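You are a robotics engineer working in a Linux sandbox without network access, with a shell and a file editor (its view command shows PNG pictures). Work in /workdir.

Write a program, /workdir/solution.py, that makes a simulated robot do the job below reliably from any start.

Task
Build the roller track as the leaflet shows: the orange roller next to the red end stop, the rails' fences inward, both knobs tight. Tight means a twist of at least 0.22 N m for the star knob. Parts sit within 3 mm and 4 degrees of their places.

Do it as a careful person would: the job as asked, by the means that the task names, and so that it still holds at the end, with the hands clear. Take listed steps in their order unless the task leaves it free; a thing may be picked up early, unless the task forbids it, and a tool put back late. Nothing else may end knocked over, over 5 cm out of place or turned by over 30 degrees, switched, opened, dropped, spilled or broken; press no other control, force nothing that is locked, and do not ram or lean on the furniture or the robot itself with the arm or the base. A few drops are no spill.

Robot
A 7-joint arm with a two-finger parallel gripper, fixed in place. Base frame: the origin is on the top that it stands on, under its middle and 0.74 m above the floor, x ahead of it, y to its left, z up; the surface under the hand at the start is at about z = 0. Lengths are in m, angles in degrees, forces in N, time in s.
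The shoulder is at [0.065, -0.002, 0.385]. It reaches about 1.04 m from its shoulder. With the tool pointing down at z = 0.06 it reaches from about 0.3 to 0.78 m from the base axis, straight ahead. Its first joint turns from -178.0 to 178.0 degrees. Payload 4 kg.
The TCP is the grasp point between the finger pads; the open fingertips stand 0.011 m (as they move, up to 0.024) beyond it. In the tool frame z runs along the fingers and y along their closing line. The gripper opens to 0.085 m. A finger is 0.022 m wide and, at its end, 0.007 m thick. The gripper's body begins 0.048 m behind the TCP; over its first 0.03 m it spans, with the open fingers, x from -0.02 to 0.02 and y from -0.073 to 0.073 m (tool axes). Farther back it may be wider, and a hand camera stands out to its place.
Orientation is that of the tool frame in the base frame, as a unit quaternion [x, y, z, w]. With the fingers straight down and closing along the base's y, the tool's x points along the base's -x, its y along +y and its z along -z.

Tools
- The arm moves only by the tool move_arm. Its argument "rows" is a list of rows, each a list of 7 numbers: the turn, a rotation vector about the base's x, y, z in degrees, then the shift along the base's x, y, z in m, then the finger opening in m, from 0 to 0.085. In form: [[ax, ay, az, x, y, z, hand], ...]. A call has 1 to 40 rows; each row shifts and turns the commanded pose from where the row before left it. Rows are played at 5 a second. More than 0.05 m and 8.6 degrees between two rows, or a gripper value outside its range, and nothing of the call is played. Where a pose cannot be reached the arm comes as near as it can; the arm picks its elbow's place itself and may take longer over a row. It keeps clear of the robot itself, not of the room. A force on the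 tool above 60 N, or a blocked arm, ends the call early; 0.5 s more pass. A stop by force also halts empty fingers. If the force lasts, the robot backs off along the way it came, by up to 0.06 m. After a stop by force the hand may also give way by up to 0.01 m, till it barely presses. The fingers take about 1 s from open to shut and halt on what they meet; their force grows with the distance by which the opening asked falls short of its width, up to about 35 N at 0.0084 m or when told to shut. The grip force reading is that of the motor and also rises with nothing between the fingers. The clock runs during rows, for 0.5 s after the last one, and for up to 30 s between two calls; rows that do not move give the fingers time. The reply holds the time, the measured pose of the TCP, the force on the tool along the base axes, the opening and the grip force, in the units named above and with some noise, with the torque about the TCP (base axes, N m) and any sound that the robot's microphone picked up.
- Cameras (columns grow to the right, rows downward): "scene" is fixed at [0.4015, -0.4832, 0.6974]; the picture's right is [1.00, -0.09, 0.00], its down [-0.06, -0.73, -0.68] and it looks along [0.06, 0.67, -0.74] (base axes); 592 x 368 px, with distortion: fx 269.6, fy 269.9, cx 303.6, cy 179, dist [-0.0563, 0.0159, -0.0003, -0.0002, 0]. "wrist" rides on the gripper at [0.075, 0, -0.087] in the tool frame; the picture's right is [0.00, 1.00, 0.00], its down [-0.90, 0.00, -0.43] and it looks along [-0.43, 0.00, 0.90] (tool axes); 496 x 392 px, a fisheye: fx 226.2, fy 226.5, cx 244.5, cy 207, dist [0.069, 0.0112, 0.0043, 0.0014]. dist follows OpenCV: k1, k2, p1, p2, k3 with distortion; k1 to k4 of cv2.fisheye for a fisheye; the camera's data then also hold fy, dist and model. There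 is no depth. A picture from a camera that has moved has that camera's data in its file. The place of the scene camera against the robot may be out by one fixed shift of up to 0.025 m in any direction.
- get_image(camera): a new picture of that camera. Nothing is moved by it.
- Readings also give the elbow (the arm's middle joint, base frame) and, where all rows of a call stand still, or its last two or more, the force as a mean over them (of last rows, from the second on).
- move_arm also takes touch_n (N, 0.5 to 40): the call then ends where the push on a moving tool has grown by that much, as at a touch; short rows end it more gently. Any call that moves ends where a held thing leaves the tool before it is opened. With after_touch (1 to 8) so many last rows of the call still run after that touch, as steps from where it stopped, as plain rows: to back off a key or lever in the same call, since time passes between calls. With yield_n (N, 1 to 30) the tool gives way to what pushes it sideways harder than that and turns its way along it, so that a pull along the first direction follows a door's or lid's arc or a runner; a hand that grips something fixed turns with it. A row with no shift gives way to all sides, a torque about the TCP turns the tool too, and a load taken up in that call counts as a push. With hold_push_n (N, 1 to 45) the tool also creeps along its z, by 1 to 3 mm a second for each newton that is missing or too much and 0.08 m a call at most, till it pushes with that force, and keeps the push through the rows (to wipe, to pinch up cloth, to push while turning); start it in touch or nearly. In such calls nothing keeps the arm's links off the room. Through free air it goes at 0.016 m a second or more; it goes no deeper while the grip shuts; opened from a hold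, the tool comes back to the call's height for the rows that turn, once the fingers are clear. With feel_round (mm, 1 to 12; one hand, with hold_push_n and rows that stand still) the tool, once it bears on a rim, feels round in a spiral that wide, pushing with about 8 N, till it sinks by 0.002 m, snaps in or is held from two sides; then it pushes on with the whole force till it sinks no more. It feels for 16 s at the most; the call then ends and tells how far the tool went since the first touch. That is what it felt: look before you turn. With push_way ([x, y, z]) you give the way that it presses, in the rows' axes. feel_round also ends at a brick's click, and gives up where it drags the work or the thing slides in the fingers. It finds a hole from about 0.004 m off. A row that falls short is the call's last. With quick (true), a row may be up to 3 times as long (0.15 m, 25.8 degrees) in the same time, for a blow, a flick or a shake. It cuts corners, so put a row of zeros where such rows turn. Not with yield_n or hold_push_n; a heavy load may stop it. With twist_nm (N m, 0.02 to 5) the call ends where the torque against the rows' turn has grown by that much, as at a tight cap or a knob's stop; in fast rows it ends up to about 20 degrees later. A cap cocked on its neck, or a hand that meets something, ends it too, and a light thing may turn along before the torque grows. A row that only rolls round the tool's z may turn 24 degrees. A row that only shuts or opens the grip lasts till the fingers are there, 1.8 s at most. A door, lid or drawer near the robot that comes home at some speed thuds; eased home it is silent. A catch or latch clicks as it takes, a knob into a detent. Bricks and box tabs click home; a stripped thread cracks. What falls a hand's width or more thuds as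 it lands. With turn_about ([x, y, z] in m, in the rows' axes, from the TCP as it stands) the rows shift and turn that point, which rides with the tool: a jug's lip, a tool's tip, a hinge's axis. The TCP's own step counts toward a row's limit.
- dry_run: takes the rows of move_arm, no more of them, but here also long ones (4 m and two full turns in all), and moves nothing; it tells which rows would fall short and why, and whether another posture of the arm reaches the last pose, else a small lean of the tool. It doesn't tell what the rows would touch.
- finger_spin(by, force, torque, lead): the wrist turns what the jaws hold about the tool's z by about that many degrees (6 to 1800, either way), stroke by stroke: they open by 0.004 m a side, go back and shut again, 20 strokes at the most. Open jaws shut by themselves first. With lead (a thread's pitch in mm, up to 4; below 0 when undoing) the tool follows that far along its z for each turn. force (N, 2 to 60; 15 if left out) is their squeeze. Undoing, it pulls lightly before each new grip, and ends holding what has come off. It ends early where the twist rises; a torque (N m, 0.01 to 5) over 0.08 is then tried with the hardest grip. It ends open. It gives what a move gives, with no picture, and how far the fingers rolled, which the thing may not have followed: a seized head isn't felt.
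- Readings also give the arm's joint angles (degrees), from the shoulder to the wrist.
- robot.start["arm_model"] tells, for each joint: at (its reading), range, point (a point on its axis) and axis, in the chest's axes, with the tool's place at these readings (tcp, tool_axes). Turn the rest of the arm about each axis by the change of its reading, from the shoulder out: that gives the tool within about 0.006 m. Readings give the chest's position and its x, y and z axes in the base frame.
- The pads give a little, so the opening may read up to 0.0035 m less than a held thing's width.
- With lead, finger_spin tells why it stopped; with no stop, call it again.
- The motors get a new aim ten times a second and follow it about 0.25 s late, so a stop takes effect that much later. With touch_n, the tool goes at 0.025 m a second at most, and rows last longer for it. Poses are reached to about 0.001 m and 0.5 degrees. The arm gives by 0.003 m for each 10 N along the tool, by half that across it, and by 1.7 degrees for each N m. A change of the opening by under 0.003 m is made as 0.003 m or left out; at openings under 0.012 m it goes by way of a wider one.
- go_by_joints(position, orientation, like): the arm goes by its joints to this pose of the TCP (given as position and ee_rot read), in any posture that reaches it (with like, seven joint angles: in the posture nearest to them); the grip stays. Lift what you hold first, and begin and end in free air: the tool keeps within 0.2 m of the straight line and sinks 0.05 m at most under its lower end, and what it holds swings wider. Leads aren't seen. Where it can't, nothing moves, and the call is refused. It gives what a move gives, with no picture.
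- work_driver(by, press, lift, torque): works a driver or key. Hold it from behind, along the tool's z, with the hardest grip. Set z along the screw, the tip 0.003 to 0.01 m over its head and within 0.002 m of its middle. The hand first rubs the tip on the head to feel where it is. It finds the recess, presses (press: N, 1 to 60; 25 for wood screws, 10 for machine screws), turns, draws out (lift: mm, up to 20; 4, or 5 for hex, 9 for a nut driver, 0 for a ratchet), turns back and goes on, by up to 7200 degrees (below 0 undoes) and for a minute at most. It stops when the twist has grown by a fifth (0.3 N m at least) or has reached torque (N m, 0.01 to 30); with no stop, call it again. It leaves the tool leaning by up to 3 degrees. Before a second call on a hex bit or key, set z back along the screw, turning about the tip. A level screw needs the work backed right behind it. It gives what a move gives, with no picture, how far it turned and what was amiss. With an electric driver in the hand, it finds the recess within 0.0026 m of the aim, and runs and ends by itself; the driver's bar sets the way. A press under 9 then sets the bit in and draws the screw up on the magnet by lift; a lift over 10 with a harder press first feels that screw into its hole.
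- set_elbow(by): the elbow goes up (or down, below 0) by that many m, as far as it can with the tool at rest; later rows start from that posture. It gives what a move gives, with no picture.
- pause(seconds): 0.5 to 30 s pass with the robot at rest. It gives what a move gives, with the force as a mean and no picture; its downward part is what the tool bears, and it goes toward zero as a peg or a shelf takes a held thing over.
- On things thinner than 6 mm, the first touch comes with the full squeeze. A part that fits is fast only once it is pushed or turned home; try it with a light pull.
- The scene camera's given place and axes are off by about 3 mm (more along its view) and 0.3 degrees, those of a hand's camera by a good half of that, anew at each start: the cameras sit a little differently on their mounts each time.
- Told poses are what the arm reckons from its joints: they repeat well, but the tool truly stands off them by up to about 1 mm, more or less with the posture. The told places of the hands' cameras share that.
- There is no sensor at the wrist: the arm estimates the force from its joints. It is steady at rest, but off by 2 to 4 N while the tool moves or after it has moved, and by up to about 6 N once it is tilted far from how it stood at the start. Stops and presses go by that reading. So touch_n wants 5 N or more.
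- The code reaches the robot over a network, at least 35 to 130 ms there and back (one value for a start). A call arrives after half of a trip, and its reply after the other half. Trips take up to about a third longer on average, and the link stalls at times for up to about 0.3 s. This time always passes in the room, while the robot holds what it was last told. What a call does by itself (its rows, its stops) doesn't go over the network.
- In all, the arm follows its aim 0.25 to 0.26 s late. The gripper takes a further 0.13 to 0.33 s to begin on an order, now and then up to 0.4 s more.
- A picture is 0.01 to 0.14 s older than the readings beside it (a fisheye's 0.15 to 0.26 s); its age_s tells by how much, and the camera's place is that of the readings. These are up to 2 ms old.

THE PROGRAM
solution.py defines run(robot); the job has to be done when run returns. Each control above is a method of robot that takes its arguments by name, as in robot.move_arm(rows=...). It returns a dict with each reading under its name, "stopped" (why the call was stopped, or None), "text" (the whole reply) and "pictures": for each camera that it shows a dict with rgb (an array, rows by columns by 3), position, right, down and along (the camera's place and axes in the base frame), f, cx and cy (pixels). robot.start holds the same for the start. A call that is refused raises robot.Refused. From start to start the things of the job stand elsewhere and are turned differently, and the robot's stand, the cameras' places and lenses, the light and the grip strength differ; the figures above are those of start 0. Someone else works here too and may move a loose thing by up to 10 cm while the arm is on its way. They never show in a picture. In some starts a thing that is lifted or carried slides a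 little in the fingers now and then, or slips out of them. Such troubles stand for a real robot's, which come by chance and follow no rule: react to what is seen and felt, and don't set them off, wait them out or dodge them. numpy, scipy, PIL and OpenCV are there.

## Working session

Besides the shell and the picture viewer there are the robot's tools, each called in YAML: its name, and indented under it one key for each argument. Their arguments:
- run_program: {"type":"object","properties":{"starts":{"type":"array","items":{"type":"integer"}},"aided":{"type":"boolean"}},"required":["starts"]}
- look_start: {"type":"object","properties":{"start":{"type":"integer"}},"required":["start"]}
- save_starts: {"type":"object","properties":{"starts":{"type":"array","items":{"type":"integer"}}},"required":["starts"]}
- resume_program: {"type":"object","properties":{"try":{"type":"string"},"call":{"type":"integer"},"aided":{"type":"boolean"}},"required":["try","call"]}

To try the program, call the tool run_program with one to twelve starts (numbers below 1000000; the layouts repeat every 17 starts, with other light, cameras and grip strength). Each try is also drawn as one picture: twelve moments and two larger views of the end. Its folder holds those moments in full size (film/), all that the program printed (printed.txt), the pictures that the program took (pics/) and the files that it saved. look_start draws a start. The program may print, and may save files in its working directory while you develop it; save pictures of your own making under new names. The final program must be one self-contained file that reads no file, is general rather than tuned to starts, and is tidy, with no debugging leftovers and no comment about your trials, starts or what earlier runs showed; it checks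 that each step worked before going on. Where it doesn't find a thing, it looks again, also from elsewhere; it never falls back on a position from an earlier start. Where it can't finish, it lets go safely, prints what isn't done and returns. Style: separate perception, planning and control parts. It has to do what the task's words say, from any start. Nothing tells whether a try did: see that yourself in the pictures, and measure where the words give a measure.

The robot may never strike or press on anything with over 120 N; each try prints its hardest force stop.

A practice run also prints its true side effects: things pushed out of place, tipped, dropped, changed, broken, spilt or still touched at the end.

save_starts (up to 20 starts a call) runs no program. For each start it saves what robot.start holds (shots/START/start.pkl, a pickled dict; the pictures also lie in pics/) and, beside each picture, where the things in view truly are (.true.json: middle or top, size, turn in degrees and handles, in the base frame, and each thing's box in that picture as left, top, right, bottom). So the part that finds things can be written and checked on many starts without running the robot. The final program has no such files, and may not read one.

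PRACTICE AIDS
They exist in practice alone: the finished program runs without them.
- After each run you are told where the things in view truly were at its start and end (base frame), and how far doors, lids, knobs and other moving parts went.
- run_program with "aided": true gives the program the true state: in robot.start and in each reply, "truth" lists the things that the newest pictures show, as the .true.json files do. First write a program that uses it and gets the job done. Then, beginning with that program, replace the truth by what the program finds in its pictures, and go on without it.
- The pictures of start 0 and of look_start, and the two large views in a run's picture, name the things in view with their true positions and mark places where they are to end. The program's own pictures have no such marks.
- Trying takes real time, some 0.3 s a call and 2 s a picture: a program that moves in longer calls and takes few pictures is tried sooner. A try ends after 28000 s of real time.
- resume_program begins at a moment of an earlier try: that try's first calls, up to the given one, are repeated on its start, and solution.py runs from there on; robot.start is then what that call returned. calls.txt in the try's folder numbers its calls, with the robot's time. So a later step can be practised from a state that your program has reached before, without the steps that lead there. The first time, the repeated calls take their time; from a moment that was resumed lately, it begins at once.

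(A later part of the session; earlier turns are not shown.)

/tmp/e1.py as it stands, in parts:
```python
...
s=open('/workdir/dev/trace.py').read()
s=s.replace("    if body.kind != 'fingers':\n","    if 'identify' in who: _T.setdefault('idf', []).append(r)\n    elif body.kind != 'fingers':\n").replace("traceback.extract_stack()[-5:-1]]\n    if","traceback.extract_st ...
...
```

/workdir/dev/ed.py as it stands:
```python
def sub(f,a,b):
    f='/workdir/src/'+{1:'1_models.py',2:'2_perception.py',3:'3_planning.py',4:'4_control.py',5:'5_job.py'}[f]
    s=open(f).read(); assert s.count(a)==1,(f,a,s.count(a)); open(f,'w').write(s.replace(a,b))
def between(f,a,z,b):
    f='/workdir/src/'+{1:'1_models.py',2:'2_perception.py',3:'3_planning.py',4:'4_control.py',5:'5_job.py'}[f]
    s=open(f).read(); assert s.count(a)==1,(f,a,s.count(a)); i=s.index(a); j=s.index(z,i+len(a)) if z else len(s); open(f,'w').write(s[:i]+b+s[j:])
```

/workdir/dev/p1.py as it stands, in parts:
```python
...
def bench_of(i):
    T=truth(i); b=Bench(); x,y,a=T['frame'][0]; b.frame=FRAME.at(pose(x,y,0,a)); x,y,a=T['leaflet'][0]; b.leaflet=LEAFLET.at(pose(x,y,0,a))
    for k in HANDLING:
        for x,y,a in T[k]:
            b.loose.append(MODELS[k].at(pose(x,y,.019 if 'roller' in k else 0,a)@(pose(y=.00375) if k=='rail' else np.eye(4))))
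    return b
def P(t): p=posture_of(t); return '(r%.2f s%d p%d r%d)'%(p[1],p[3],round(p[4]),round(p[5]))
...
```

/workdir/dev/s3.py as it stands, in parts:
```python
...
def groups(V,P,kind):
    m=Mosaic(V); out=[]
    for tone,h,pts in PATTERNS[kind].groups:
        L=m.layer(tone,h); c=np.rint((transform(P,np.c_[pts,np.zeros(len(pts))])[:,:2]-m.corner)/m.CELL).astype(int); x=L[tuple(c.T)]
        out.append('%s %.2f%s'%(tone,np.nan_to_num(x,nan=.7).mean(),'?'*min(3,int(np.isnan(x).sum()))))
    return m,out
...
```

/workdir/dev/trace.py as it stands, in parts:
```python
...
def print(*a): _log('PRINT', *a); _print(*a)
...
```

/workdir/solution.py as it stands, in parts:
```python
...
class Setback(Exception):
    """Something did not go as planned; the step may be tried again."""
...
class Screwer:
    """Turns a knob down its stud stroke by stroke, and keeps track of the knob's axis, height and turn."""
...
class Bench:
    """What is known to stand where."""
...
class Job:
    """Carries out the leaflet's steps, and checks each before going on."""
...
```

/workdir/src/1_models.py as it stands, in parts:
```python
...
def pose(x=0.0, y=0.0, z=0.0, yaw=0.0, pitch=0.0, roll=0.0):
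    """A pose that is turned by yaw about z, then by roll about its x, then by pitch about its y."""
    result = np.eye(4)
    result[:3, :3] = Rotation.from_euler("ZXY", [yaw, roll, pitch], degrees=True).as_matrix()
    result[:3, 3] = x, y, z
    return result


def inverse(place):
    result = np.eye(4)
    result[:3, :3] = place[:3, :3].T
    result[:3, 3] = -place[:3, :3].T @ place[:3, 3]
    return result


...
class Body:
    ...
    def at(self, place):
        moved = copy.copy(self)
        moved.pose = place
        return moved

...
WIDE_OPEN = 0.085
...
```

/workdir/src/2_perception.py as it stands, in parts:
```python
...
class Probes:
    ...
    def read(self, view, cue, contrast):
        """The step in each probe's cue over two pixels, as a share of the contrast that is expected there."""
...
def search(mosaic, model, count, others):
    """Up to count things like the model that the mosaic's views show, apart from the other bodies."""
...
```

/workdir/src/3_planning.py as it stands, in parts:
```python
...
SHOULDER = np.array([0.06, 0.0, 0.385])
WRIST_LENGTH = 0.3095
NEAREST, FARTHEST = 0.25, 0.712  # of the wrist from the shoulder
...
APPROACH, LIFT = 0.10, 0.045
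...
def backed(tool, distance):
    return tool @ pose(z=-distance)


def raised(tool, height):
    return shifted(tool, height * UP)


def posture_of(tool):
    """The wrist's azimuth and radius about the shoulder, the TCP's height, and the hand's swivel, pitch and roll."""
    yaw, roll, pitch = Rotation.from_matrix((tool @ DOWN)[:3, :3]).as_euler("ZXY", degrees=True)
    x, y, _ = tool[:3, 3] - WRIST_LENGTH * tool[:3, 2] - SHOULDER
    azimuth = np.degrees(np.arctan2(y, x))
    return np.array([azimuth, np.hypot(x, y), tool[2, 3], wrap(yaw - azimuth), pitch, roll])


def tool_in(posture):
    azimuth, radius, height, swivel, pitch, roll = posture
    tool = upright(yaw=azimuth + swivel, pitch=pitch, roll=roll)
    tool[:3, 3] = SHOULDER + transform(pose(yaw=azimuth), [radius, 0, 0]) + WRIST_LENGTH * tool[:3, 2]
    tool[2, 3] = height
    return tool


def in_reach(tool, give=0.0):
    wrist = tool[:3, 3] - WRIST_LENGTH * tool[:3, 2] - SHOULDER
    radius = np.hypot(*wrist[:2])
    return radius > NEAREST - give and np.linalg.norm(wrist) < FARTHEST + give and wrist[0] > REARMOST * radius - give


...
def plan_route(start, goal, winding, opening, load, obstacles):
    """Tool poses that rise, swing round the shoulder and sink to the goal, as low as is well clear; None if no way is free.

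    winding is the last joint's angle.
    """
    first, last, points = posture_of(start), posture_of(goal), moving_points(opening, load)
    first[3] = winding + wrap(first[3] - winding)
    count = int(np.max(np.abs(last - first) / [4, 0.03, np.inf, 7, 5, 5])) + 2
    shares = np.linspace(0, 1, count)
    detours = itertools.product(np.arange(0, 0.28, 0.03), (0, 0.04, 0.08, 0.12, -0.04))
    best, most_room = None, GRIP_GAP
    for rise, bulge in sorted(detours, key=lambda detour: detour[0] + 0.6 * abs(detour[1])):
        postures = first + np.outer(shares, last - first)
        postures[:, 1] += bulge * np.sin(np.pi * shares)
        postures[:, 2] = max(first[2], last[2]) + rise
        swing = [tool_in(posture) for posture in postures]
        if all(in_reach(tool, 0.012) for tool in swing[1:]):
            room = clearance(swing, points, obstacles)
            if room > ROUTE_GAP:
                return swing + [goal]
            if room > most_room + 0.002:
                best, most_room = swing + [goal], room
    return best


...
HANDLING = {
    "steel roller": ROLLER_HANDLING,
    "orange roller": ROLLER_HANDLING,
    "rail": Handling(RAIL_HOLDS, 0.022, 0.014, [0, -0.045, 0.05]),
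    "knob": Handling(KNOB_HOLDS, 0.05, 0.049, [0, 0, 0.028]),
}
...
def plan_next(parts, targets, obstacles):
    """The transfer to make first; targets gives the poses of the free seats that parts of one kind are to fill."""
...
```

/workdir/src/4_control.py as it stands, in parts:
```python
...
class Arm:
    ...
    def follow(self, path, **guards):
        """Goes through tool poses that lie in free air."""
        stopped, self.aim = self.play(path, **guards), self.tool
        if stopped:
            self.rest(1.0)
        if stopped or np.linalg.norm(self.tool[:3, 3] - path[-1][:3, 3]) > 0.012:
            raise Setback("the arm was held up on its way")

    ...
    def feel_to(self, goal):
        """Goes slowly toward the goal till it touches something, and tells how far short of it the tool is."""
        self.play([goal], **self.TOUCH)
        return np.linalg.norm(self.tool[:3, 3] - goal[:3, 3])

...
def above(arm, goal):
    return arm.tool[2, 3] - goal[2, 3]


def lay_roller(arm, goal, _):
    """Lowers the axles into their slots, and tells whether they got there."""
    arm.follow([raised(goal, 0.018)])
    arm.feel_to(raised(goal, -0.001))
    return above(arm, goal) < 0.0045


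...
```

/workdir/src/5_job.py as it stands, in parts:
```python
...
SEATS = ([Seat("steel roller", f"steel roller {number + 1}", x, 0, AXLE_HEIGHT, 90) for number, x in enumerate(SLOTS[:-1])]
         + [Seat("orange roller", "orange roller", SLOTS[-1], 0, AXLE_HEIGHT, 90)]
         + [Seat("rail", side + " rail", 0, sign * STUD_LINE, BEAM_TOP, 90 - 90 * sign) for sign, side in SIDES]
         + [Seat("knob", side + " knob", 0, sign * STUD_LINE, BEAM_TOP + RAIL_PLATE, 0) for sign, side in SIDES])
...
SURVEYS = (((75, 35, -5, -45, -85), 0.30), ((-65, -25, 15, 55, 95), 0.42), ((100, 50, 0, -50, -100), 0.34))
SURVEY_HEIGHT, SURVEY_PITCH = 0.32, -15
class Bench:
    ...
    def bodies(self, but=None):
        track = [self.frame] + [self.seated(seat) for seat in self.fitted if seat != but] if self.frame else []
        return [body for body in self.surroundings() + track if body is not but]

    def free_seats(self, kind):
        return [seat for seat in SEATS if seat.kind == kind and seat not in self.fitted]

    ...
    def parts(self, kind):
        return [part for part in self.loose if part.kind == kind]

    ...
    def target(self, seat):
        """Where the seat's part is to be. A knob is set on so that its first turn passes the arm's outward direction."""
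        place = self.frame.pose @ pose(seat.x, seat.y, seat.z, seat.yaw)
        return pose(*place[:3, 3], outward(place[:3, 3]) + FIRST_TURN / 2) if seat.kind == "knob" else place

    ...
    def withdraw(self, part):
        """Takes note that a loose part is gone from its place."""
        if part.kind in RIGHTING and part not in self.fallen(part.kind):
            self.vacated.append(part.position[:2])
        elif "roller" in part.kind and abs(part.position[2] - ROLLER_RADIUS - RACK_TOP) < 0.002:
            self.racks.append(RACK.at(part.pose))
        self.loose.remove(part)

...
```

View /workdir/m1.png

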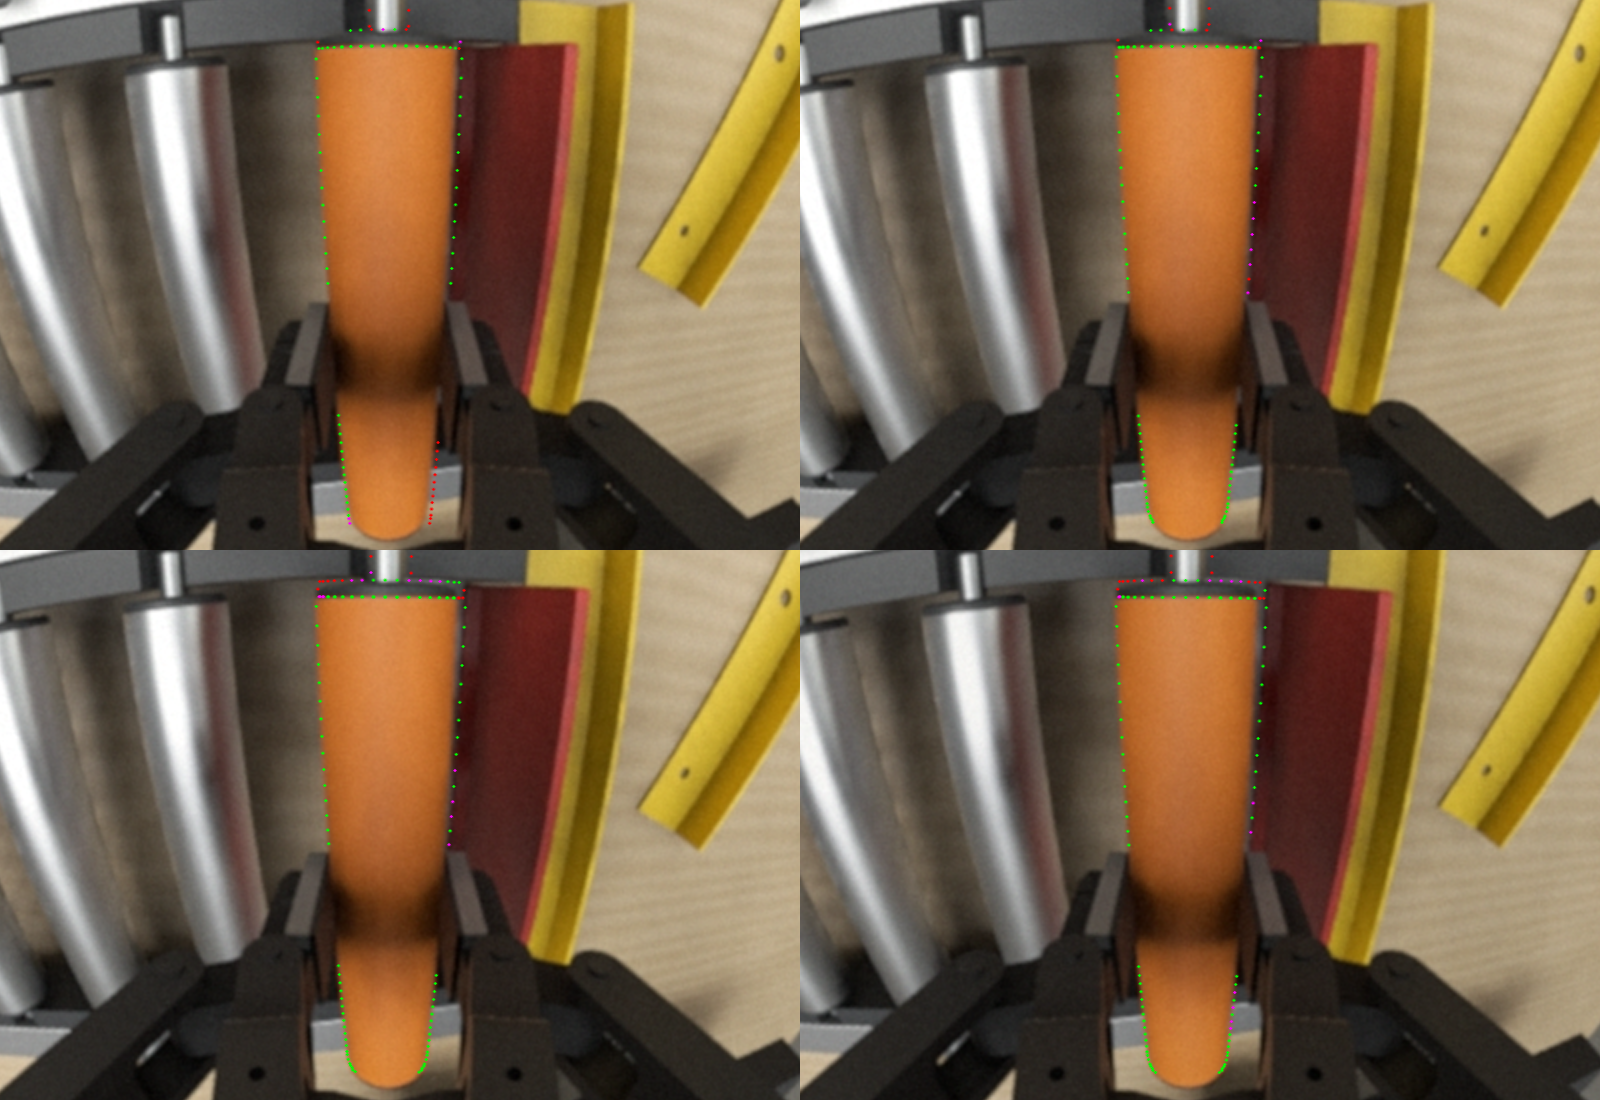

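```bash
cd /workdir && cat > /tmp/a.py <<'E'
import glob,re
import numpy as np
n=0
for f in sorted(glob.glob('/workdir/runs/*/trace.txt')):
    L=open(f).read().split('\n')
    for i,l in enumerate(L[:-3]):
        if 'aim.fit_held' in l and 'aim.fit_held' in L[i+1] and 'fit_held' not in L[i-1]:
            g=lambda l:(re.search(r'fit_held (.*) s(\d\.\d\d)',l).groups(),np.array(re.search(r'moved \[([^\]]*)\]',l).group(1).split(),float))
            (k,s0),m0=g(l); (k,s1),m1=g(L[i+1]); n+=1
            if float(s1)>float(s0)+0.055 or 'fit_held' in L[i+2]:
                nxt=[re.search(r'miss \[([^\]]*)\]',x).group(1).split()[2]+('T' if 'touch miss' in x else '') for x in L[i:i+9] if 'feel_to' in x and 'miss' in x]
                print(f.split('/')[-2],l.split()[0],k,s0,s1,m1,nxt)
print(n)
E
python3 /tmp/a.py
```

```text
014_start15 fit56 orange roller 0.81 0.87 [ 0.04  0.17 -0.25 -0.    0.19 -0.03] ['1.9T']
014_start4 fit158 orange roller 0.68 0.84 [ 0.15 -0.31  1.76 -0.   -1.82 -0.23] ['2.9']
014_start4 fit228 rail 0.83 0.94 [ 0.84  0.05 -0.06  0.35  1.08 -0.08] ['2.1T']
014_start5 fit113 knob 0.08 0.80 [-0.62  0.03  8.17 -0.03 -0.75 -0.12] ['0.3']
014_start5 fit154 knob 0.15 0.81 [-0.26  0.11  7.23 -0.02 -1.07  0.01] ['-0.1']
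014_start5 fit195 knob 0.18 0.89 [-0.84  0.11  4.81 -0.07  0.08 -0.1 ] ['13.3T']
015_start109 fit57 orange roller 0.58 0.77 [ 0.23  0.06 -0.42 -0.    0.    0.25] ['0.7']
015_start111 fit100 knob 0.49 0.65 [-0.29  0.16 -2.29  0.01  0.55  0.11] []
015_start111 fit109 knob 0.58 0.82 [-0.57  0.17 -2.58 -0.05  0.18  0.1 ] ['3.3T']
015_start112 fit28 steel roller 0.73 0.81 [-0.13  0.3  -0.72 -0.    0.82  0.15] ['1.']
015_start113 fit53 orange roller 0.72 0.83 [ 0.21 -0.37  1.62  0.   -2.29 -0.41] ['6.5T']
015_start113 fit56 orange roller 0.77 0.83 [-0.66  0.35 -2.18  0.    2.07  0.32] ['1.1T']
015_start114 fit52 orange roller 0.61 0.85 [ 0.09  0.07  0.28  0.   -0.41  0.2 ] ['1.7T']
015_start115 fit73 rail 0.80 0.94 [-0.03 -0.1  -3.53 -0.18  0.18 -0.  ] ['1.3T']
015_start116 fit86 knob 0.74 0.82 [-0.64  0.12 -1.16 -0.03 -0.24  0.22] ['0.3']
016_start208 fit50 steel roller 0.72 0.78 [ 0.68 -0.1   0.51 -0.    0.42 -0.09] ['0.1']
016_start216 fit67 rail 0.76 0.96 [ 0.32 -0.31 -3.8  -0.12  0.51 -0.13] ['2.2T']
017_start205 fit42 steel roller 0.64 0.63 [-0.35  0.03  0.44 -0.    0.46 -0.14] ['1.']
017_start207 fit56 orange roller 0.70 0.80 [ 0.17 -0.33  1.71  0.   -1.89 -0.08] ['3.9T']
017_start209 fit38 steel roller 0.61 0.60 [-0.54  0.13  0.69 -0.    0.5   0.17] ['0.8']
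017_start209 fit70 rail 0.86 0.93 [ 0.35  0.08 -0.18 -0.08 -0.27 -0.26] ['1.8T']
017_start210 fit55 orange roller 0.67 0.79 [-0.23  0.02 -0.62  0.   -0.38  0.15] ['0.8']
017_start212 fit230 rail 0.82 0.91 [ 0.11 -0.17 -3.84 -0.17  0.13 -0.09] ['1.']
017_start214 fit91 steel roller 0.64 0.65 [-0.11 -0.01  0.59 -0.    0.61  0.05] ['0.6']
017_start214 fit128 knob 0.49 0.81 [-0.54  0.09 -3.19 -0.02  0.27 -0.02] ['0.2T']
017_start215 fit108 steel roller 0.61 0.60 [-0.29  0.1  -0.64 -0.   -0.09  0.02] ['1.1']
017_start215 fit126 steel roller 0.64 0.62 [-0.41  0.   -0.61  0.    0.05 -0.26] ['0.9']
017_start215 fit144 rail 0.85 0.93 [-0.18  0.07  1.05 -0.07  0.09 -0.21] ['2.7T']
017_start215 fit163 knob 0.64 0.70 [-1.1   0.03 -0.76  0.09  0.03  0.15] ['-0.1T']
017_start225 fit89 rail 0.73 0.85 [-0.22  0.03 -4.3   0.23 -0.57 -0.13] ['1.8T']
018_start6 fit74 orange roller 0.64 0.77 [-0.34  0.02 -0.7   0.    0.02  0.19] ['0.4T']
018_start9 fit41 steel roller 0.58 0.55 [-0.16  0.24 -0.74 -0.    0.66  0.08] ['1.6T']
018_start9 fit52 steel roller 0.65 0.63 [-0.74  0.04 -0.52 -0.    0.01  0.  ] ['0.5']
019_start217 fit81 knob 0.60 0.61 [ 0.15  0.13 -0.09 -0.06 -0.87 -0.27] ['8.5T']
019_start218 fit63 rail 0.78 0.86 [-0.59  0.21 -2.62  0.55 -0.82 -0.09] ['1.6']
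019_start219 fit61 rail 0.82 0.88 [-0.01  0.01 -2.2  -0.02 -0.44 -0.25] ['2.7T']
019_start219 fit80 knob 0.59 0.74 [-0.01  0.07 -2.19 -0.04 -1.42 -0.16] ['0.5']
019_start222 fit67 rail 0.35 0.94 [-0.34 -0.12 -6.32 -0.24  0.1  -0.16] ['1.8T']
019_start222 fit81 knob 0.77 0.85 [-0.4   0.48 -1.59  0.13  0.44  0.26] ['-0.2T']
019_start222 fit86 knob 0.64 0.74 [-0.45  0.29 -1.43  0.   -0.06  0.16] ['0.3']
019_start223 fit76 knob 0.40 0.81 [ 0.49  0.03 -6.43  0.07 -0.05  0.16] ['0.8T']
019_start223 fit81 knob 0.51 0.84 [-0.63  0.12 -3.28 -0.05  0.03  0.07] ['0.6']
019_start226 fit52 steel roller 0.64 0.64 [-0.28  0.08  0.56  0.    0.08 -0.09] ['1.6T']
019_start226 fit84 knob 0.20 0.85 [ 0.65  0.04 -4.72 -0.09 -0.17 -0.07] ['6.6T']
019_start227 fit41 steel roller 0.64 0.64 [-0.19  0.03 -1.43  0.    0.09  0.02] ['2.6T']
020_start1 fit43 rail 0.77 0.83 [ 0.39  0.25  1.6   0.29  0.67 -0.04] ['2.4T']
020_start1 fit50 rail 0.75 0.86 [-0.05  0.2  -3.92  0.23  0.5  -0.01] ['1.9']
020_start3 fit73 rail 0.83 0.93 [ 0.05  0.24 -3.05  0.17 -0.27 -0.13] ['1.2']
021_start3 fit101 steel roller 0.65 0.65 [-0.09  0.1   0.69 -0.    0.45 -0.16] ['0.5']
021_start5 fit126 steel roller 0.34 0.34 [ 1.42  0.18  1.24 -0.    0.3   0.11] ['24.5T']
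021_start5 fit133 steel roller 0.52 0.74 [-0.42 -0.41  6.69 -0.    0.43  0.29] ['28.T', '7.2T']
021_start8 fit120 rail 0.85 0.92 [ 0.48  0.03  2.4   0.2  -0.04 -0.16] ['18.1T']
022_start1 fit51 steel roller 0.60 0.58 [-0.4   0.16 -1.4  -0.    0.22 -0.  ] ['2.3T']
022_start1 fit64 steel roller 0.62 0.60 [-0.05  0.05 -0.6   0.    0.56 -0.05] ['1.4T']
022_start1 fit117 rail 0.66 0.78 [-0.12  0.03 -3.03 -0.17  0.52 -0.11] ['3.T']
022_start1 fit129 knob 0.51 0.80 [-0.09  0.16 -3.85 -0.03  0.15  0.06] ['0.2']
022_start12 fit57 steel roller 0.62 0.62 [-0.21  0.04  0.91 -0.    0.28 -0.24] ['0.3']
023_start243 fit62 steel roller 0.64 0.63 [-0.36  0.07  0.64 -0.    0.33 -0.01] ['0.9']
023_start243 fit75 steel roller 0.64 0.61 [ 0.04  0.01  0.94 -0.    0.24 -0.08] ['0.7']
023_start245 fit84 rail 0.77 0.84 [ 0.01 -0.   -3.37 -0.16  0.01  0.  ] ['2.1']
023_start248 fit77 rail 0.69 0.91 [-0.83 -0.02 -4.61  0.14 -0.87  0.08] ['1.7']
023_start248 fit97 knob 0.59 0.68 [-0.62  0.02 -0.84 -0.07 -0.69 -0.24] ['0.6T']
023_start250 fit67 orange roller 0.54 0.79 [ 0.29  0.02 -5.3   0.    3.49 -0.18] ['1.1']
023_start250 fit78 rail 0.82 0.90 [ 0.16  0.02 -3.39 -0.   -0.35 -0.01] ['1.8T']
023_start251 fit110 knob 0.52 0.97 [-0.87  0.17 -4.88 -0.01 -0.02  0.05] ['5.9T']
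023_start252 fit74 orange roller 0.70 0.80 [ 0.3  -0.32 -2.47 -0.   -1.87 -0.32] ['6.8T']
023_start252 fit77 orange roller 0.67 0.77 [ 0.2  -0.11  0.63  0.   -1.15 -0.16] ['7.4T']
658
```

```bash
cd /workdir && cat > /tmp/e.py <<'E'
exec(open('/workdir/dev/ed.py').read())
sub(3,'''        postures[:, 2] = max(first[2], last[2]) + rise
''','''        postures[:, 2] = np.maximum(postures[:, 2], np.minimum(max(first[2], last[2]) + rise, ceiling(postures)))
''')
sub(3,'''def in_reach(tool, give=0.0):''','''def ceiling(postures):
    """The greatest height of the TCP that the arm reaches in each of the postures."""
    wrist_height = SHOULDER[2] + np.sqrt(np.maximum(FARTHEST ** 2 - postures[:, 1] ** 2, 0))
    return wrist_height - WRIST_LENGTH * np.cos(np.radians(postures[:, 4:])).prod(axis=1)


def in_reach(tool, give=0.0):''')
sub(4,'''    """Lowers the axles into their slots, and tells whether they got there."""
    arm.follow([raised(goal, 0.018)])
    arm.feel_to(raised(goal, -0.001))
    return above(arm, goal) < 0.0045''','''    """Lowers the axles into their slots, and tells whether they went in; on a slot's rim they stay 0.012 m too high."""
    arm.follow([raised(goal, 0.018)])
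    arm.feel_to(raised(goal, -0.001))
    return above(arm, goal) < 0.009''')
E
python3 /tmp/e.py; cat > /tmp/a.py <<'E'
exec(open('dev/p1.py').read().split("if __name__")[0])
b=bench_of(14)
for part in b.parts('orange roller')+b.parts('steel roller'):
    k=part.kind; tr=plan_next([part],{q:b.target(q) for q in b.free_seats(k)},b.bodies()); g=backed(tr.part.pose@tr.grasp,APPROACH)
    for az in (75,-85):
        s=tool_in([az,.3,.32,0,-15,0])
        for A,B in ((s,g),(g,s)):
            r=plan_route(A,B,posture_of(A)[3],0.044,None,b.bodies()); print(k,az,None if r is None else [round(x[2,3],2) for x in r[::max(1,len(r)//8)]], r and max(np.linalg.norm(x[:3,3]-WRIST_LENGTH*x[:3,2]-SHOULDER) for x in r).round(3))
E
python3 /tmp/a.py; (python3 dev/p1.py 0 1 2 3 4 5 6 7 8 > /tmp/o1 & python3 dev/p1.py 9 10 11 12 13 14 15 16 >/tmp/o2; wait); cat /tmp/o1 /tmp/o2 | cut -c1-330
```

```text
orange roller 75 [np.float64(0.32), np.float64(0.32), np.float64(0.32), np.float64(0.32), np.float64(0.32), np.float64(0.32), np.float64(0.32), np.float64(0.25)] 0.712
orange roller 75 [np.float64(0.25), np.float64(0.32), np.float64(0.32), np.float64(0.32), np.float64(0.32), np.float64(0.32), np.float64(0.32), np.float64(0.32)] 0.712
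orange roller -85 [np.float64(0.32), np.float64(0.32), np.float64(0.32), np.float64(0.32), np.float64(0.32), np.float64(0.32), np.float64(0.32), np.float64(0.32), np.float64(0.13)] 0.712
orange roller -85 [np.float64(0.25), np.float64(0.32), np.float64(0.32), np.float64(0.32), np.float64(0.32), np.float64(0.32), np.float64(0.32), np.float64(0.32), np.float64(0.32)] 0.712
steel roller 75 [np.float64(0.32), np.float64(0.32), np.float64(0.32), np.float64(0.32), np.float64(0.32), np.float64(0.32), np.float64(0.32), np.float64(0.32), np.float64(0.32), np.float64(0.32), np.float64(0.32), np.float64(0.32), np.float64(0.32), np.float64(0.29), np.float64(0.13)] 0.712
steel roller 75 [np.float64(0.29), np.float64(0.32), np.float64(0.32), np.float64(0.32), np.float64(0.32), np.float64(0.32), np.float64(0.32), np.float64(0.32), np.float64(0.32), np.float64(0.32), np.float64(0.32), np.float64(0.32), np.float64(0.32), np.float64(0.32), np.float64(0.32)] 0.712
steel roller -85 [np.float64(0.32), np.float64(0.32), np.float64(0.32), np.float64(0.32), np.float64(0.32), np.float64(0.32), np.float64(0.32), np.float64(0.32)] 0.712
steel roller -85 [np.float64(0.29), np.float64(0.32), np.float64(0.32), np.float64(0.32), np.float64(0.32), np.float64(0.32), np.float64(0.32), np.float64(0.32)] 0.712
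steel roller 75 [np.float64(0.32), np.float64(0.32), np.float64(0.32), np.float64(0.32), np.float64(0.32), np.float64(0.32), np.float64(0.32), np.float64(0.32), np.float64(0.32), np.float64(0.32), np.float64(0.32), np.float64(0.13)] 0.629
steel roller 75 [np.float64(0.32), np.float64(0.32), np.float64(0.32), np.float64(0.32), np.float64(0.32), np.float64(0.32), np.float64(0.32), np.float64(0.32), np.float64(0.32), np.float64(0.32), np.float64(0.32), np.float64(0.32)] 0.629
steel roller -85 [np.float64(0.32), np.float64(0.32), np.float64(0.32), np.float64(0.32), np.float64(0.32), np.float64(0.32), np.float64(0.32), np.float64(0.32), np.float64(0.32), np.float64(0.32)] 0.629
steel roller -85 [np.float64(0.32), np.float64(0.32), np.float64(0.32), np.float64(0.32), np.float64(0.32), np.float64(0.32), np.float64(0.32), np.float64(0.32), np.float64(0.32), np.float64(0.32)] 0.629
steel roller 75 [np.float64(0.32), np.float64(0.32), np.float64(0.32), np.float64(0.32), np.float64(0.32), np.float64(0.32), np.float64(0.32), np.float64(0.32), np.float64(0.32), np.float64(0.32), np.float64(0.32), np.float64(0.32), np.float64(0.32), np.float64(0.28), np.float64(0.13)] 0.712
steel roller 75 [np.float64(0.28), np.float64(0.32), np.float64(0.32), np.float64(0.32), np.float64(0.32), np.float64(0.32), np.float64(0.32), np.float64(0.32), np.float64(0.32), np.float64(0.32), np.float64(0.32), np.float64(0.32), np.float64(0.32), np.float64(0.32), np.float64(0.32)] 0.712
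steel roller -85 [np.float64(0.32), np.float64(0.32), np.float64(0.32), np.float64(0.32), np.float64(0.32), np.float64(0.32), np.float64(0.32), np.float64(0.32)] 0.712
steel roller -85 [np.float64(0.28), np.float64(0.32), np.float64(0.32), np.float64(0.32), np.float64(0.32), np.float64(0.32), np.float64(0.32), np.float64(0.32)] 0.712
steel roller 75 [np.float64(0.32), np.float64(0.32), np.float64(0.32), np.float64(0.32), np.float64(0.32), np.float64(0.32), np.float64(0.32), np.float64(0.32), np.float64(0.32), np.float64(0.32), np.float64(0.32), np.float64(0.32), np.float64(0.13)] 0.676
steel roller 75 [np.float64(0.32), np.float64(0.32), np.float64(0.32), np.float64(0.32), np.float64(0.32), np.float64(0.32), np.float64(0.32), np.float64(0.32), np.float64(0.32), np.float64(0.32), np.float64(0.32), np.float64(0.32), np.float64(0.32)] 0.676
steel roller -85 [np.float64(0.32), np.float64(0.32), np.float64(0.32), np.float64(0.32), np.float64(0.32), np.float64(0.32), np.float64(0.32), np.float64(0.32)] 0.676
steel roller -85 [np.float64(0.32), np.float64(0.32), np.float64(0.32), np.float64(0.32), np.float64(0.32), np.float64(0.32), np.float64(0.32), np.float64(0.32)] 0.676
0 9s st (r0.59 s-62 p0 r0)(r0.31 s-29 p0 r0) z0.13/0.12 | or (r0.64 s-65 p0 r0)(r0.31 s-28 p0 r-9) z0.13/0.12 | ra (r0.36 s23 p0 r0)(r0.28 s43 p0 r0) z0.13/0.16 x0.00 | ra (r0.26 s4 p6 r0)(r0.39 s-115 p6 r0) z0.15/0.16 x0.00 | kn (r0.45 s20 p0 r0)(r0.26 s30 p0 r0) z0.15/0.16 st p0 240 | kn (r0.35 s-17 p0 r0)(r0.42 s30 p0 r0) z0.
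1 13s st (r0.52 s-65 p0 r0)(r0.25 s-28 p0 r-3) z0.13/0.12 | or (r0.59 s-64 p5 r0)(r0.27 s-21 p5 r-9) z0.13/0.12 | ra (r0.35 s28 p12 r0)(r0.26 s32 p12 r0) z0.13/0.16 x0.00 | ra (r0.25 s22 p0 r0)(r0.34 s-116 p0 r0) z0.15/0.16 x0.00 | kn (r0.57 s-11 p12 r0)(r0.25 s22 p12 r0) z0.24/0.22 st p18 120 | kn (r0.38 s4 p0 r0)(r0.36 s30 p0 
2 7s st (r0.62 s-69 p0 r0)(r0.30 s-42 p0 r0) z0.13/0.12 | or (r0.67 s-70 p0 r0)(r0.30 s-41 p0 r-9) z0.13/0.12 | ra (r0.31 s-8 p0 r0)(r0.29 s29 p0 r0) z0.13/0.16 x0.00 | ra (r0.26 s10 p3 r0)(r0.38 s-127 p3 r0) z0.15/0.16 x0.00 | kn (r0.27 s2 p0 r0)(r0.28 s30 p0 r0) z0.15/0.16 st p0 240 | kn (r0.43 s-1 p0 r0)(r0.41 s30 p0 r0) z0.1
3 7s st (r0.59 s-62 p0 r0)(r0.31 s-29 p0 r0) z0.13/0.12 | or (r0.64 s-65 p0 r0)(r0.31 s-28 p0 r-9) z0.13/0.12 | ra (r0.32 s5 p0 r0)(r0.28 s43 p0 r0) z0.13/0.16 x0.00 | ra (r0.26 s17 p3 r0)(r0.40 s-117 p3 r0) z0.15/0.16 x0.00 | kn (r0.25 s-18 p3 r0)(r0.28 s28 p3 r0) z0.15/0.16 st p0 240 | kn (r0.32 s-15 p0 r0)(r0.42 s30 p0 r0) z0
4 10s st (r0.68 s-66 p0 r0)(r0.37 s-43 p0 r0) z0.13/0.12 | or (r0.70 s-67 p0 r6)(r0.37 s-42 p0 r-9) z0.13/0.12 | ra (r0.28 s-22 p0 r0)(r0.35 s32 p0 r0) z0.13/0.16 x0.00 | ra (r0.30 s26 p0 r0)(r0.46 s-130 p0 r0) z0.15/0.16 x0.00 | kn (r0.26 s19 p27 r0)(r0.48 s21 p27 r0) z0.15/0.19 st p0 240 | kn (r0.26 s-18 p0 r0)(r0.48 s30 p0 r0
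5 15s st (r0.49 s-59 p5 r0)(r0.25 s-11 p5 r0) z0.13/0.12 | or (r0.54 s-62 p5 r0)(r0.25 s-10 p5 r-9) z0.13/0.12 | ra (r0.41 s38 p21 r0)(r0.26 s32 p21 r0) z0.13/0.16 x0.01 | ra (r0.27 s27 p0 r0)(r0.32 s-108 p0 r0) z0.15/0.16 x0.00 | kn (r0.59 s21 p21 r0)(r0.26 s17 p21 r0) z0.18/0.16 st p25 120 | kn (r0.38 s-21 p0 r0)(r0.34 s30 p0 
6 15s st (r0.35 s-39 p0 r0)(r0.31 s28 p0 r0) z0.13/0.12 | or (r0.39 s-46 p0 r0)(r0.31 s29 p0 r-9) z0.13/0.12 | ra (r0.45 s-114 p12 r0)(r0.25 s-48 p12 r0) z0.13/0.16 x-0.00 | ra (r0.45 s56 p0 r0)(r0.36 s-74 p0 r0) z0.15/0.16 x0.00 | kn (r0.65 s5 p12 r0)(r0.26 s22 p12 r0) z0.15/0.16 st p18 120 | kn (r0.57 s5 p0 r0)(r0.39 s30 p0 r0
7 14s st (r0.50 s-57 p0 r0)(r0.27 s-10 p0 r0) z0.13/0.12 | or (r0.55 s-60 p0 r0)(r0.27 s-9 p0 r-9) z0.13/0.12 | ra (r0.44 s46 p12 r0)(r0.25 s48 p12 r0) z0.13/0.16 x0.00 | ra (r0.29 s33 p0 r0)(r0.36 s-105 p0 r0) z0.15/0.16 x0.00 | kn (r0.48 s15 p12 r0)(r0.26 s22 p12 r0) z0.15/0.16 st p18 120 | kn (r0.33 s-4 p0 r0)(r0.39 s30 p0 r0
8 10s st (r0.68 s-66 p0 r0)(r0.37 s-43 p0 r0) z0.13/0.12 | or (r0.70 s-67 p0 r6)(r0.37 s-42 p0 r-9) z0.13/0.12 | ra (r0.28 s-21 p0 r0)(r0.35 s32 p0 r0) z0.13/0.16 x0.00 | ra (r0.26 s14 p3 r0)(r0.45 s-128 p3 r0) z0.15/0.16 x0.00 | kn (r0.27 s17 p0 r0)(r0.34 s30 p0 r0) z0.15/0.16 st p0 240 | kn (r0.35 s-3 p0 r0)(r0.48 s30 p0 r0) z
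9 11s st (r0.55 s-60 p0 r0)(r0.29 s-20 p0 r0) z0.13/0.12 | or (r0.60 s-63 p0 r0)(r0.29 s-19 p0 r-9) z0.13/0.12 | ra (r0.27 s27 p3 r0)(r0.25 s48 p3 r0) z0.14/0.16 x0.00 | ra (r0.39 s17 p0 r0)(r0.38 s-113 p0 r0) z0.15/0.16 x0.00 | kn (r0.49 s-14 p6 r0)(r0.26 s26 p6 r0) z0.15/0.16 st p8 120 | kn (r0.35 s-4 p0 r0)(r0.40 s30 p0 r0) z
10 10s st (r0.59 s-62 p0 r0)(r0.31 s-29 p0 r0) z0.13/0.12 | or (r0.64 s-65 p0 r0)(r0.31 s-28 p0 r-9) z0.13/0.12 | ra (r0.31 s19 p0 r0)(r0.28 s43 p0 r0) z0.13/0.16 x0.00 | ra (r0.26 s11 p6 r0)(r0.39 s-115 p6 r0) z0.15/0.16 x0.00 | kn (r0.28 s28 p0 r0)(r0.26 s30 p0 r0) z0.15/0.16 st p0 240 | kn (r0.51 s-23 p0 r0)(r0.42 s30 p0 r0) 
11 13s st (r0.50 s-57 p0 r0)(r0.27 s-10 p0 r0) z0.13/0.12 | or (r0.55 s-60 p0 r0)(r0.27 s-9 p0 r-9) z0.13/0.12 | ra (r0.48 s22 p12 r0)(r0.25 s48 p12 r0) z0.13/0.16 x0.00 | ra (r0.27 s25 p0 r0)(r0.36 s74 p0 r0) z0.15/0.16 x-0.00 | kn (r0.50 s12 p12 r0)(r0.26 s22 p12 r0) z0.15/0.16 st p18 120 | kn (r0.27 s-5 p0 r0)(r0.39 s30 p0 r0
12 12s st (r0.52 s-65 p0 r0)(r0.25 s-28 p0 r-3) z0.13/0.12 | or (r0.59 s-64 p5 r0)(r0.27 s-21 p5 r-9) z0.13/0.12 | ra (r0.26 s26 p12 r0)(r0.26 s32 p12 r0) z0.13/0.19 x0.00 | ra (r0.28 s43 p0 r0)(r0.34 s-116 p0 r0) z0.15/0.16 x0.00 | kn (r0.42 s22 p12 r0)(r0.25 s22 p12 r0) z0.15/0.16 st p18 120 | kn (r0.44 s-8 p0 r0)(r0.36 s30 p0
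13 10s st (r0.59 s-62 p0 r0)(r0.31 s-29 p0 r0) z0.13/0.12 | or (r0.64 s-65 p0 r0)(r0.31 s-28 p0 r-9) z0.13/0.12 | ra (r0.25 s19 p3 r0)(r0.29 s41 p3 r0) z0.14/0.16 x0.00 | ra (r0.27 s0 p6 r0)(r0.39 s-115 p6 r0) z0.15/0.16 x0.00 | kn (r0.30 s-13 p0 r0)(r0.26 s30 p0 r0) z0.15/0.16 st p0 240 | kn (r0.33 s-28 p0 r0)(r0.42 s30 p0 r0) 
14 10s st (r0.68 s-66 p0 r0)(r0.37 s-43 p0 r0) z0.13/0.12 | or (r0.70 s-67 p0 r6)(r0.37 s-42 p0 r-9) z0.13/0.12 | ra (r0.36 s-20 p0 r0)(r0.35 s32 p0 r0) z0.13/0.16 x0.00 | ra (r0.26 s-18 p3 r0)(r0.45 s-128 p3 r0) z0.15/0.16 x0.00 | kn (r0.28 s-22 p0 r0)(r0.34 s30 p0 r0) z0.15/0.16 st p0 240 | kn (r0.39 s5 p0 r0)(r0.48 s30 p0 r0)
15 14s st (r0.48 s-53 p0 r0)(r0.29 s-1 p0 r0) z0.13/0.12 | or (r0.52 s-56 p0 r0)(r0.29 s0 p0 r-9) z0.13/0.12 | ra (r0.40 s34 p15 r0)(r0.25 s55 p15 r0) z0.13/0.16 x0.00 | ra (r0.32 s36 p0 r0)(r0.37 s-98 p0 r0) z0.15/0.16 x0.00 | kn (r0.68 s26 p12 r0)(r0.26 s22 p12 r0) z0.15/0.16 st p18 120 | kn (r0.39 s-17 p0 r0)(r0.39 s30 p0 r0)
16 11s st (r0.55 s-60 p0 r0)(r0.29 s-20 p0 r0) z0.13/0.12 | or (r0.60 s-63 p0 r0)(r0.29 s-19 p0 r-9) z0.13/0.12 | ra (r0.32 s28 p3 r0)(r0.25 s48 p3 r0) z0.14/0.16 x0.00 | ra (r0.25 s17 p6 r0)(r0.40 s62 p6 r0) z0.15/0.16 x-0.00 | kn (r0.38 s-6 p6 r0)(r0.26 s26 p6 r0) z0.15/0.16 st p8 120 | kn (r0.45 s1 p0 r0)(r0.40 s30 p0 r0) z0.
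```

```bash
cd /workdir && cat > dev/p2.py <<'E'
exec(open('dev/p1.py').read().split("if __name__")[0])
for i in map(int,sys.argv[1:]):
    b=bench_of(i); bad=[]
    S=[tool_in([az[e]+aside,r,SURVEY_HEIGHT,0,SURVEY_PITCH,0]) for az,r in SURVEYS for e in (0,-1) for aside in (-20,15)]
    def route(name,A,B,o,load=None):
        r=plan_route(A,B,posture_of(A)[3],o,load,b.bodies())
        if r is None: bad.append(name+P(A)+P(B)+'%.0f>%.0f'%(posture_of(A)[0],posture_of(B)[0]))
    for az,r in SURVEYS:
        for aside in (-20,15):
            for a1,a2 in zip(az,az[1:]): route('survey',*[tool_in([a+aside,r,SURVEY_HEIGHT,0,SURVEY_PITCH,0]) for a in (a1,a2)],WIDE_OPEN)
    for s in SEATS:
        k=s.kind; tr=plan_next(b.parts(k),{q:b.target(q) for q in b.free_seats(k)},b.bodies())
        take=tr.part.pose@tr.grasp; put=b.target(tr.seat)@tr.put; H=HANDLING[k]
        for v in S[::3]:
            route('to '+k,v,backed(take,APPROACH),WIDE_OPEN); route('from '+k,raised(take,.07),v,WIDE_OPEN); route('from seat '+k,raised(put,.07),v,WIDE_OPEN)
        b.withdraw(tr.part); lo=b.target(tr.seat)@pose(*H.lookout)@tr.put
        route('back '+k,raised(put,.03),raised(take,LIFT),tr.hold.width,tr.part.at(inverse(tr.grasp)))
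        b.fitted[tr.seat]=inverse(b.frame.pose)@b.target(tr.seat)
    print(i,bad,flush=True)
E
(python3 dev/p2.py 0 1 2 3 4 5 6 7 8 > /tmp/o1 & python3 dev/p2.py 9 10 11 12 13 14 15 16 >/tmp/o2; wait); cat /tmp/o1 /tmp/o2 | cut -c1-600
```

```text
0 []
1 []
2 []
3 []
4 []
5 []
6 []
7 []
8 []
9 []
10 []
11 []
12 []
13 []
14 []
15 []
16 []
```

```bash
cd /workdir && cat > dev/fault.py <<'E'


# ---- development only: checks that are made to fail ----
_F = {'rng': None, 'plan': None, 'n': Counter()}
def _due(name):
    _F['n'][name] += 1
    hit = (name, _F['n'][name]) in _F['plan']
    if hit: print('FAULT', name, _F['n'][name])
    return hit
_build = Job.build
def _bu(self):
    r = np.random.default_rng(int(self.arm.state['pictures']['wrist']['rgb'].sum()))
    _F['plan'] = {('confirm', int(r.integers(1, 19))), ('held', int(r.integers(1, 10))), ('inspect', int(r.integers(1, 8))), ('stroke', int(r.integers(1, 20))), ('lay', int(r.integers(1, 8)))}
    _build(self)
Job.build = _bu
_confirm = Bench.confirm
def _cf(self, part, view):
    if _due('confirm'):
        self.loose.remove(part); self.doubted.append(part.middle); raise Setback('the part is not where it was seen')
    return _confirm(self, part, view)
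Bench.confirm = _cf
_fit_held = fit_held
def fit_held(*a):
    r = _fit_held(*a); return r._replace(support=0) if _due('held') else r
_check_seated = Job.check_seated
def _cs(self, seat, place):
    _check_seated(self, seat, place)
    if _due('inspect'): raise Setback(f"the {seat.name} is not to be seen in its seat")
Job.check_seated = _cs
_recentre = Screwer.recentre
def _rc(self):
    if self.arm.asked == 0 and not getattr(self, 'flip', 0) and _due('stroke'): raise Setback("the fingers did not shut on the knob")
    self.flip = 1 - getattr(self, 'flip', 0); _recentre(self)
Screwer.recentre = _rc
_put = Job.put
def _pu(self, transfer):
    r = _put(self, transfer)
    if transfer.seat.kind != 'knob' and _due('lay'):
        self.arm.follow([raised(self.arm.tool, 0.03)]); raise Setback(f"the {transfer.seat.name} does not go into its seat")
    return r
Job.put = _pu
E
cat src/[1-5]*.py dev/trace.py dev/fault.py > solution.py; python3 -m py_compile solution.py
```

```text
(no output)
```

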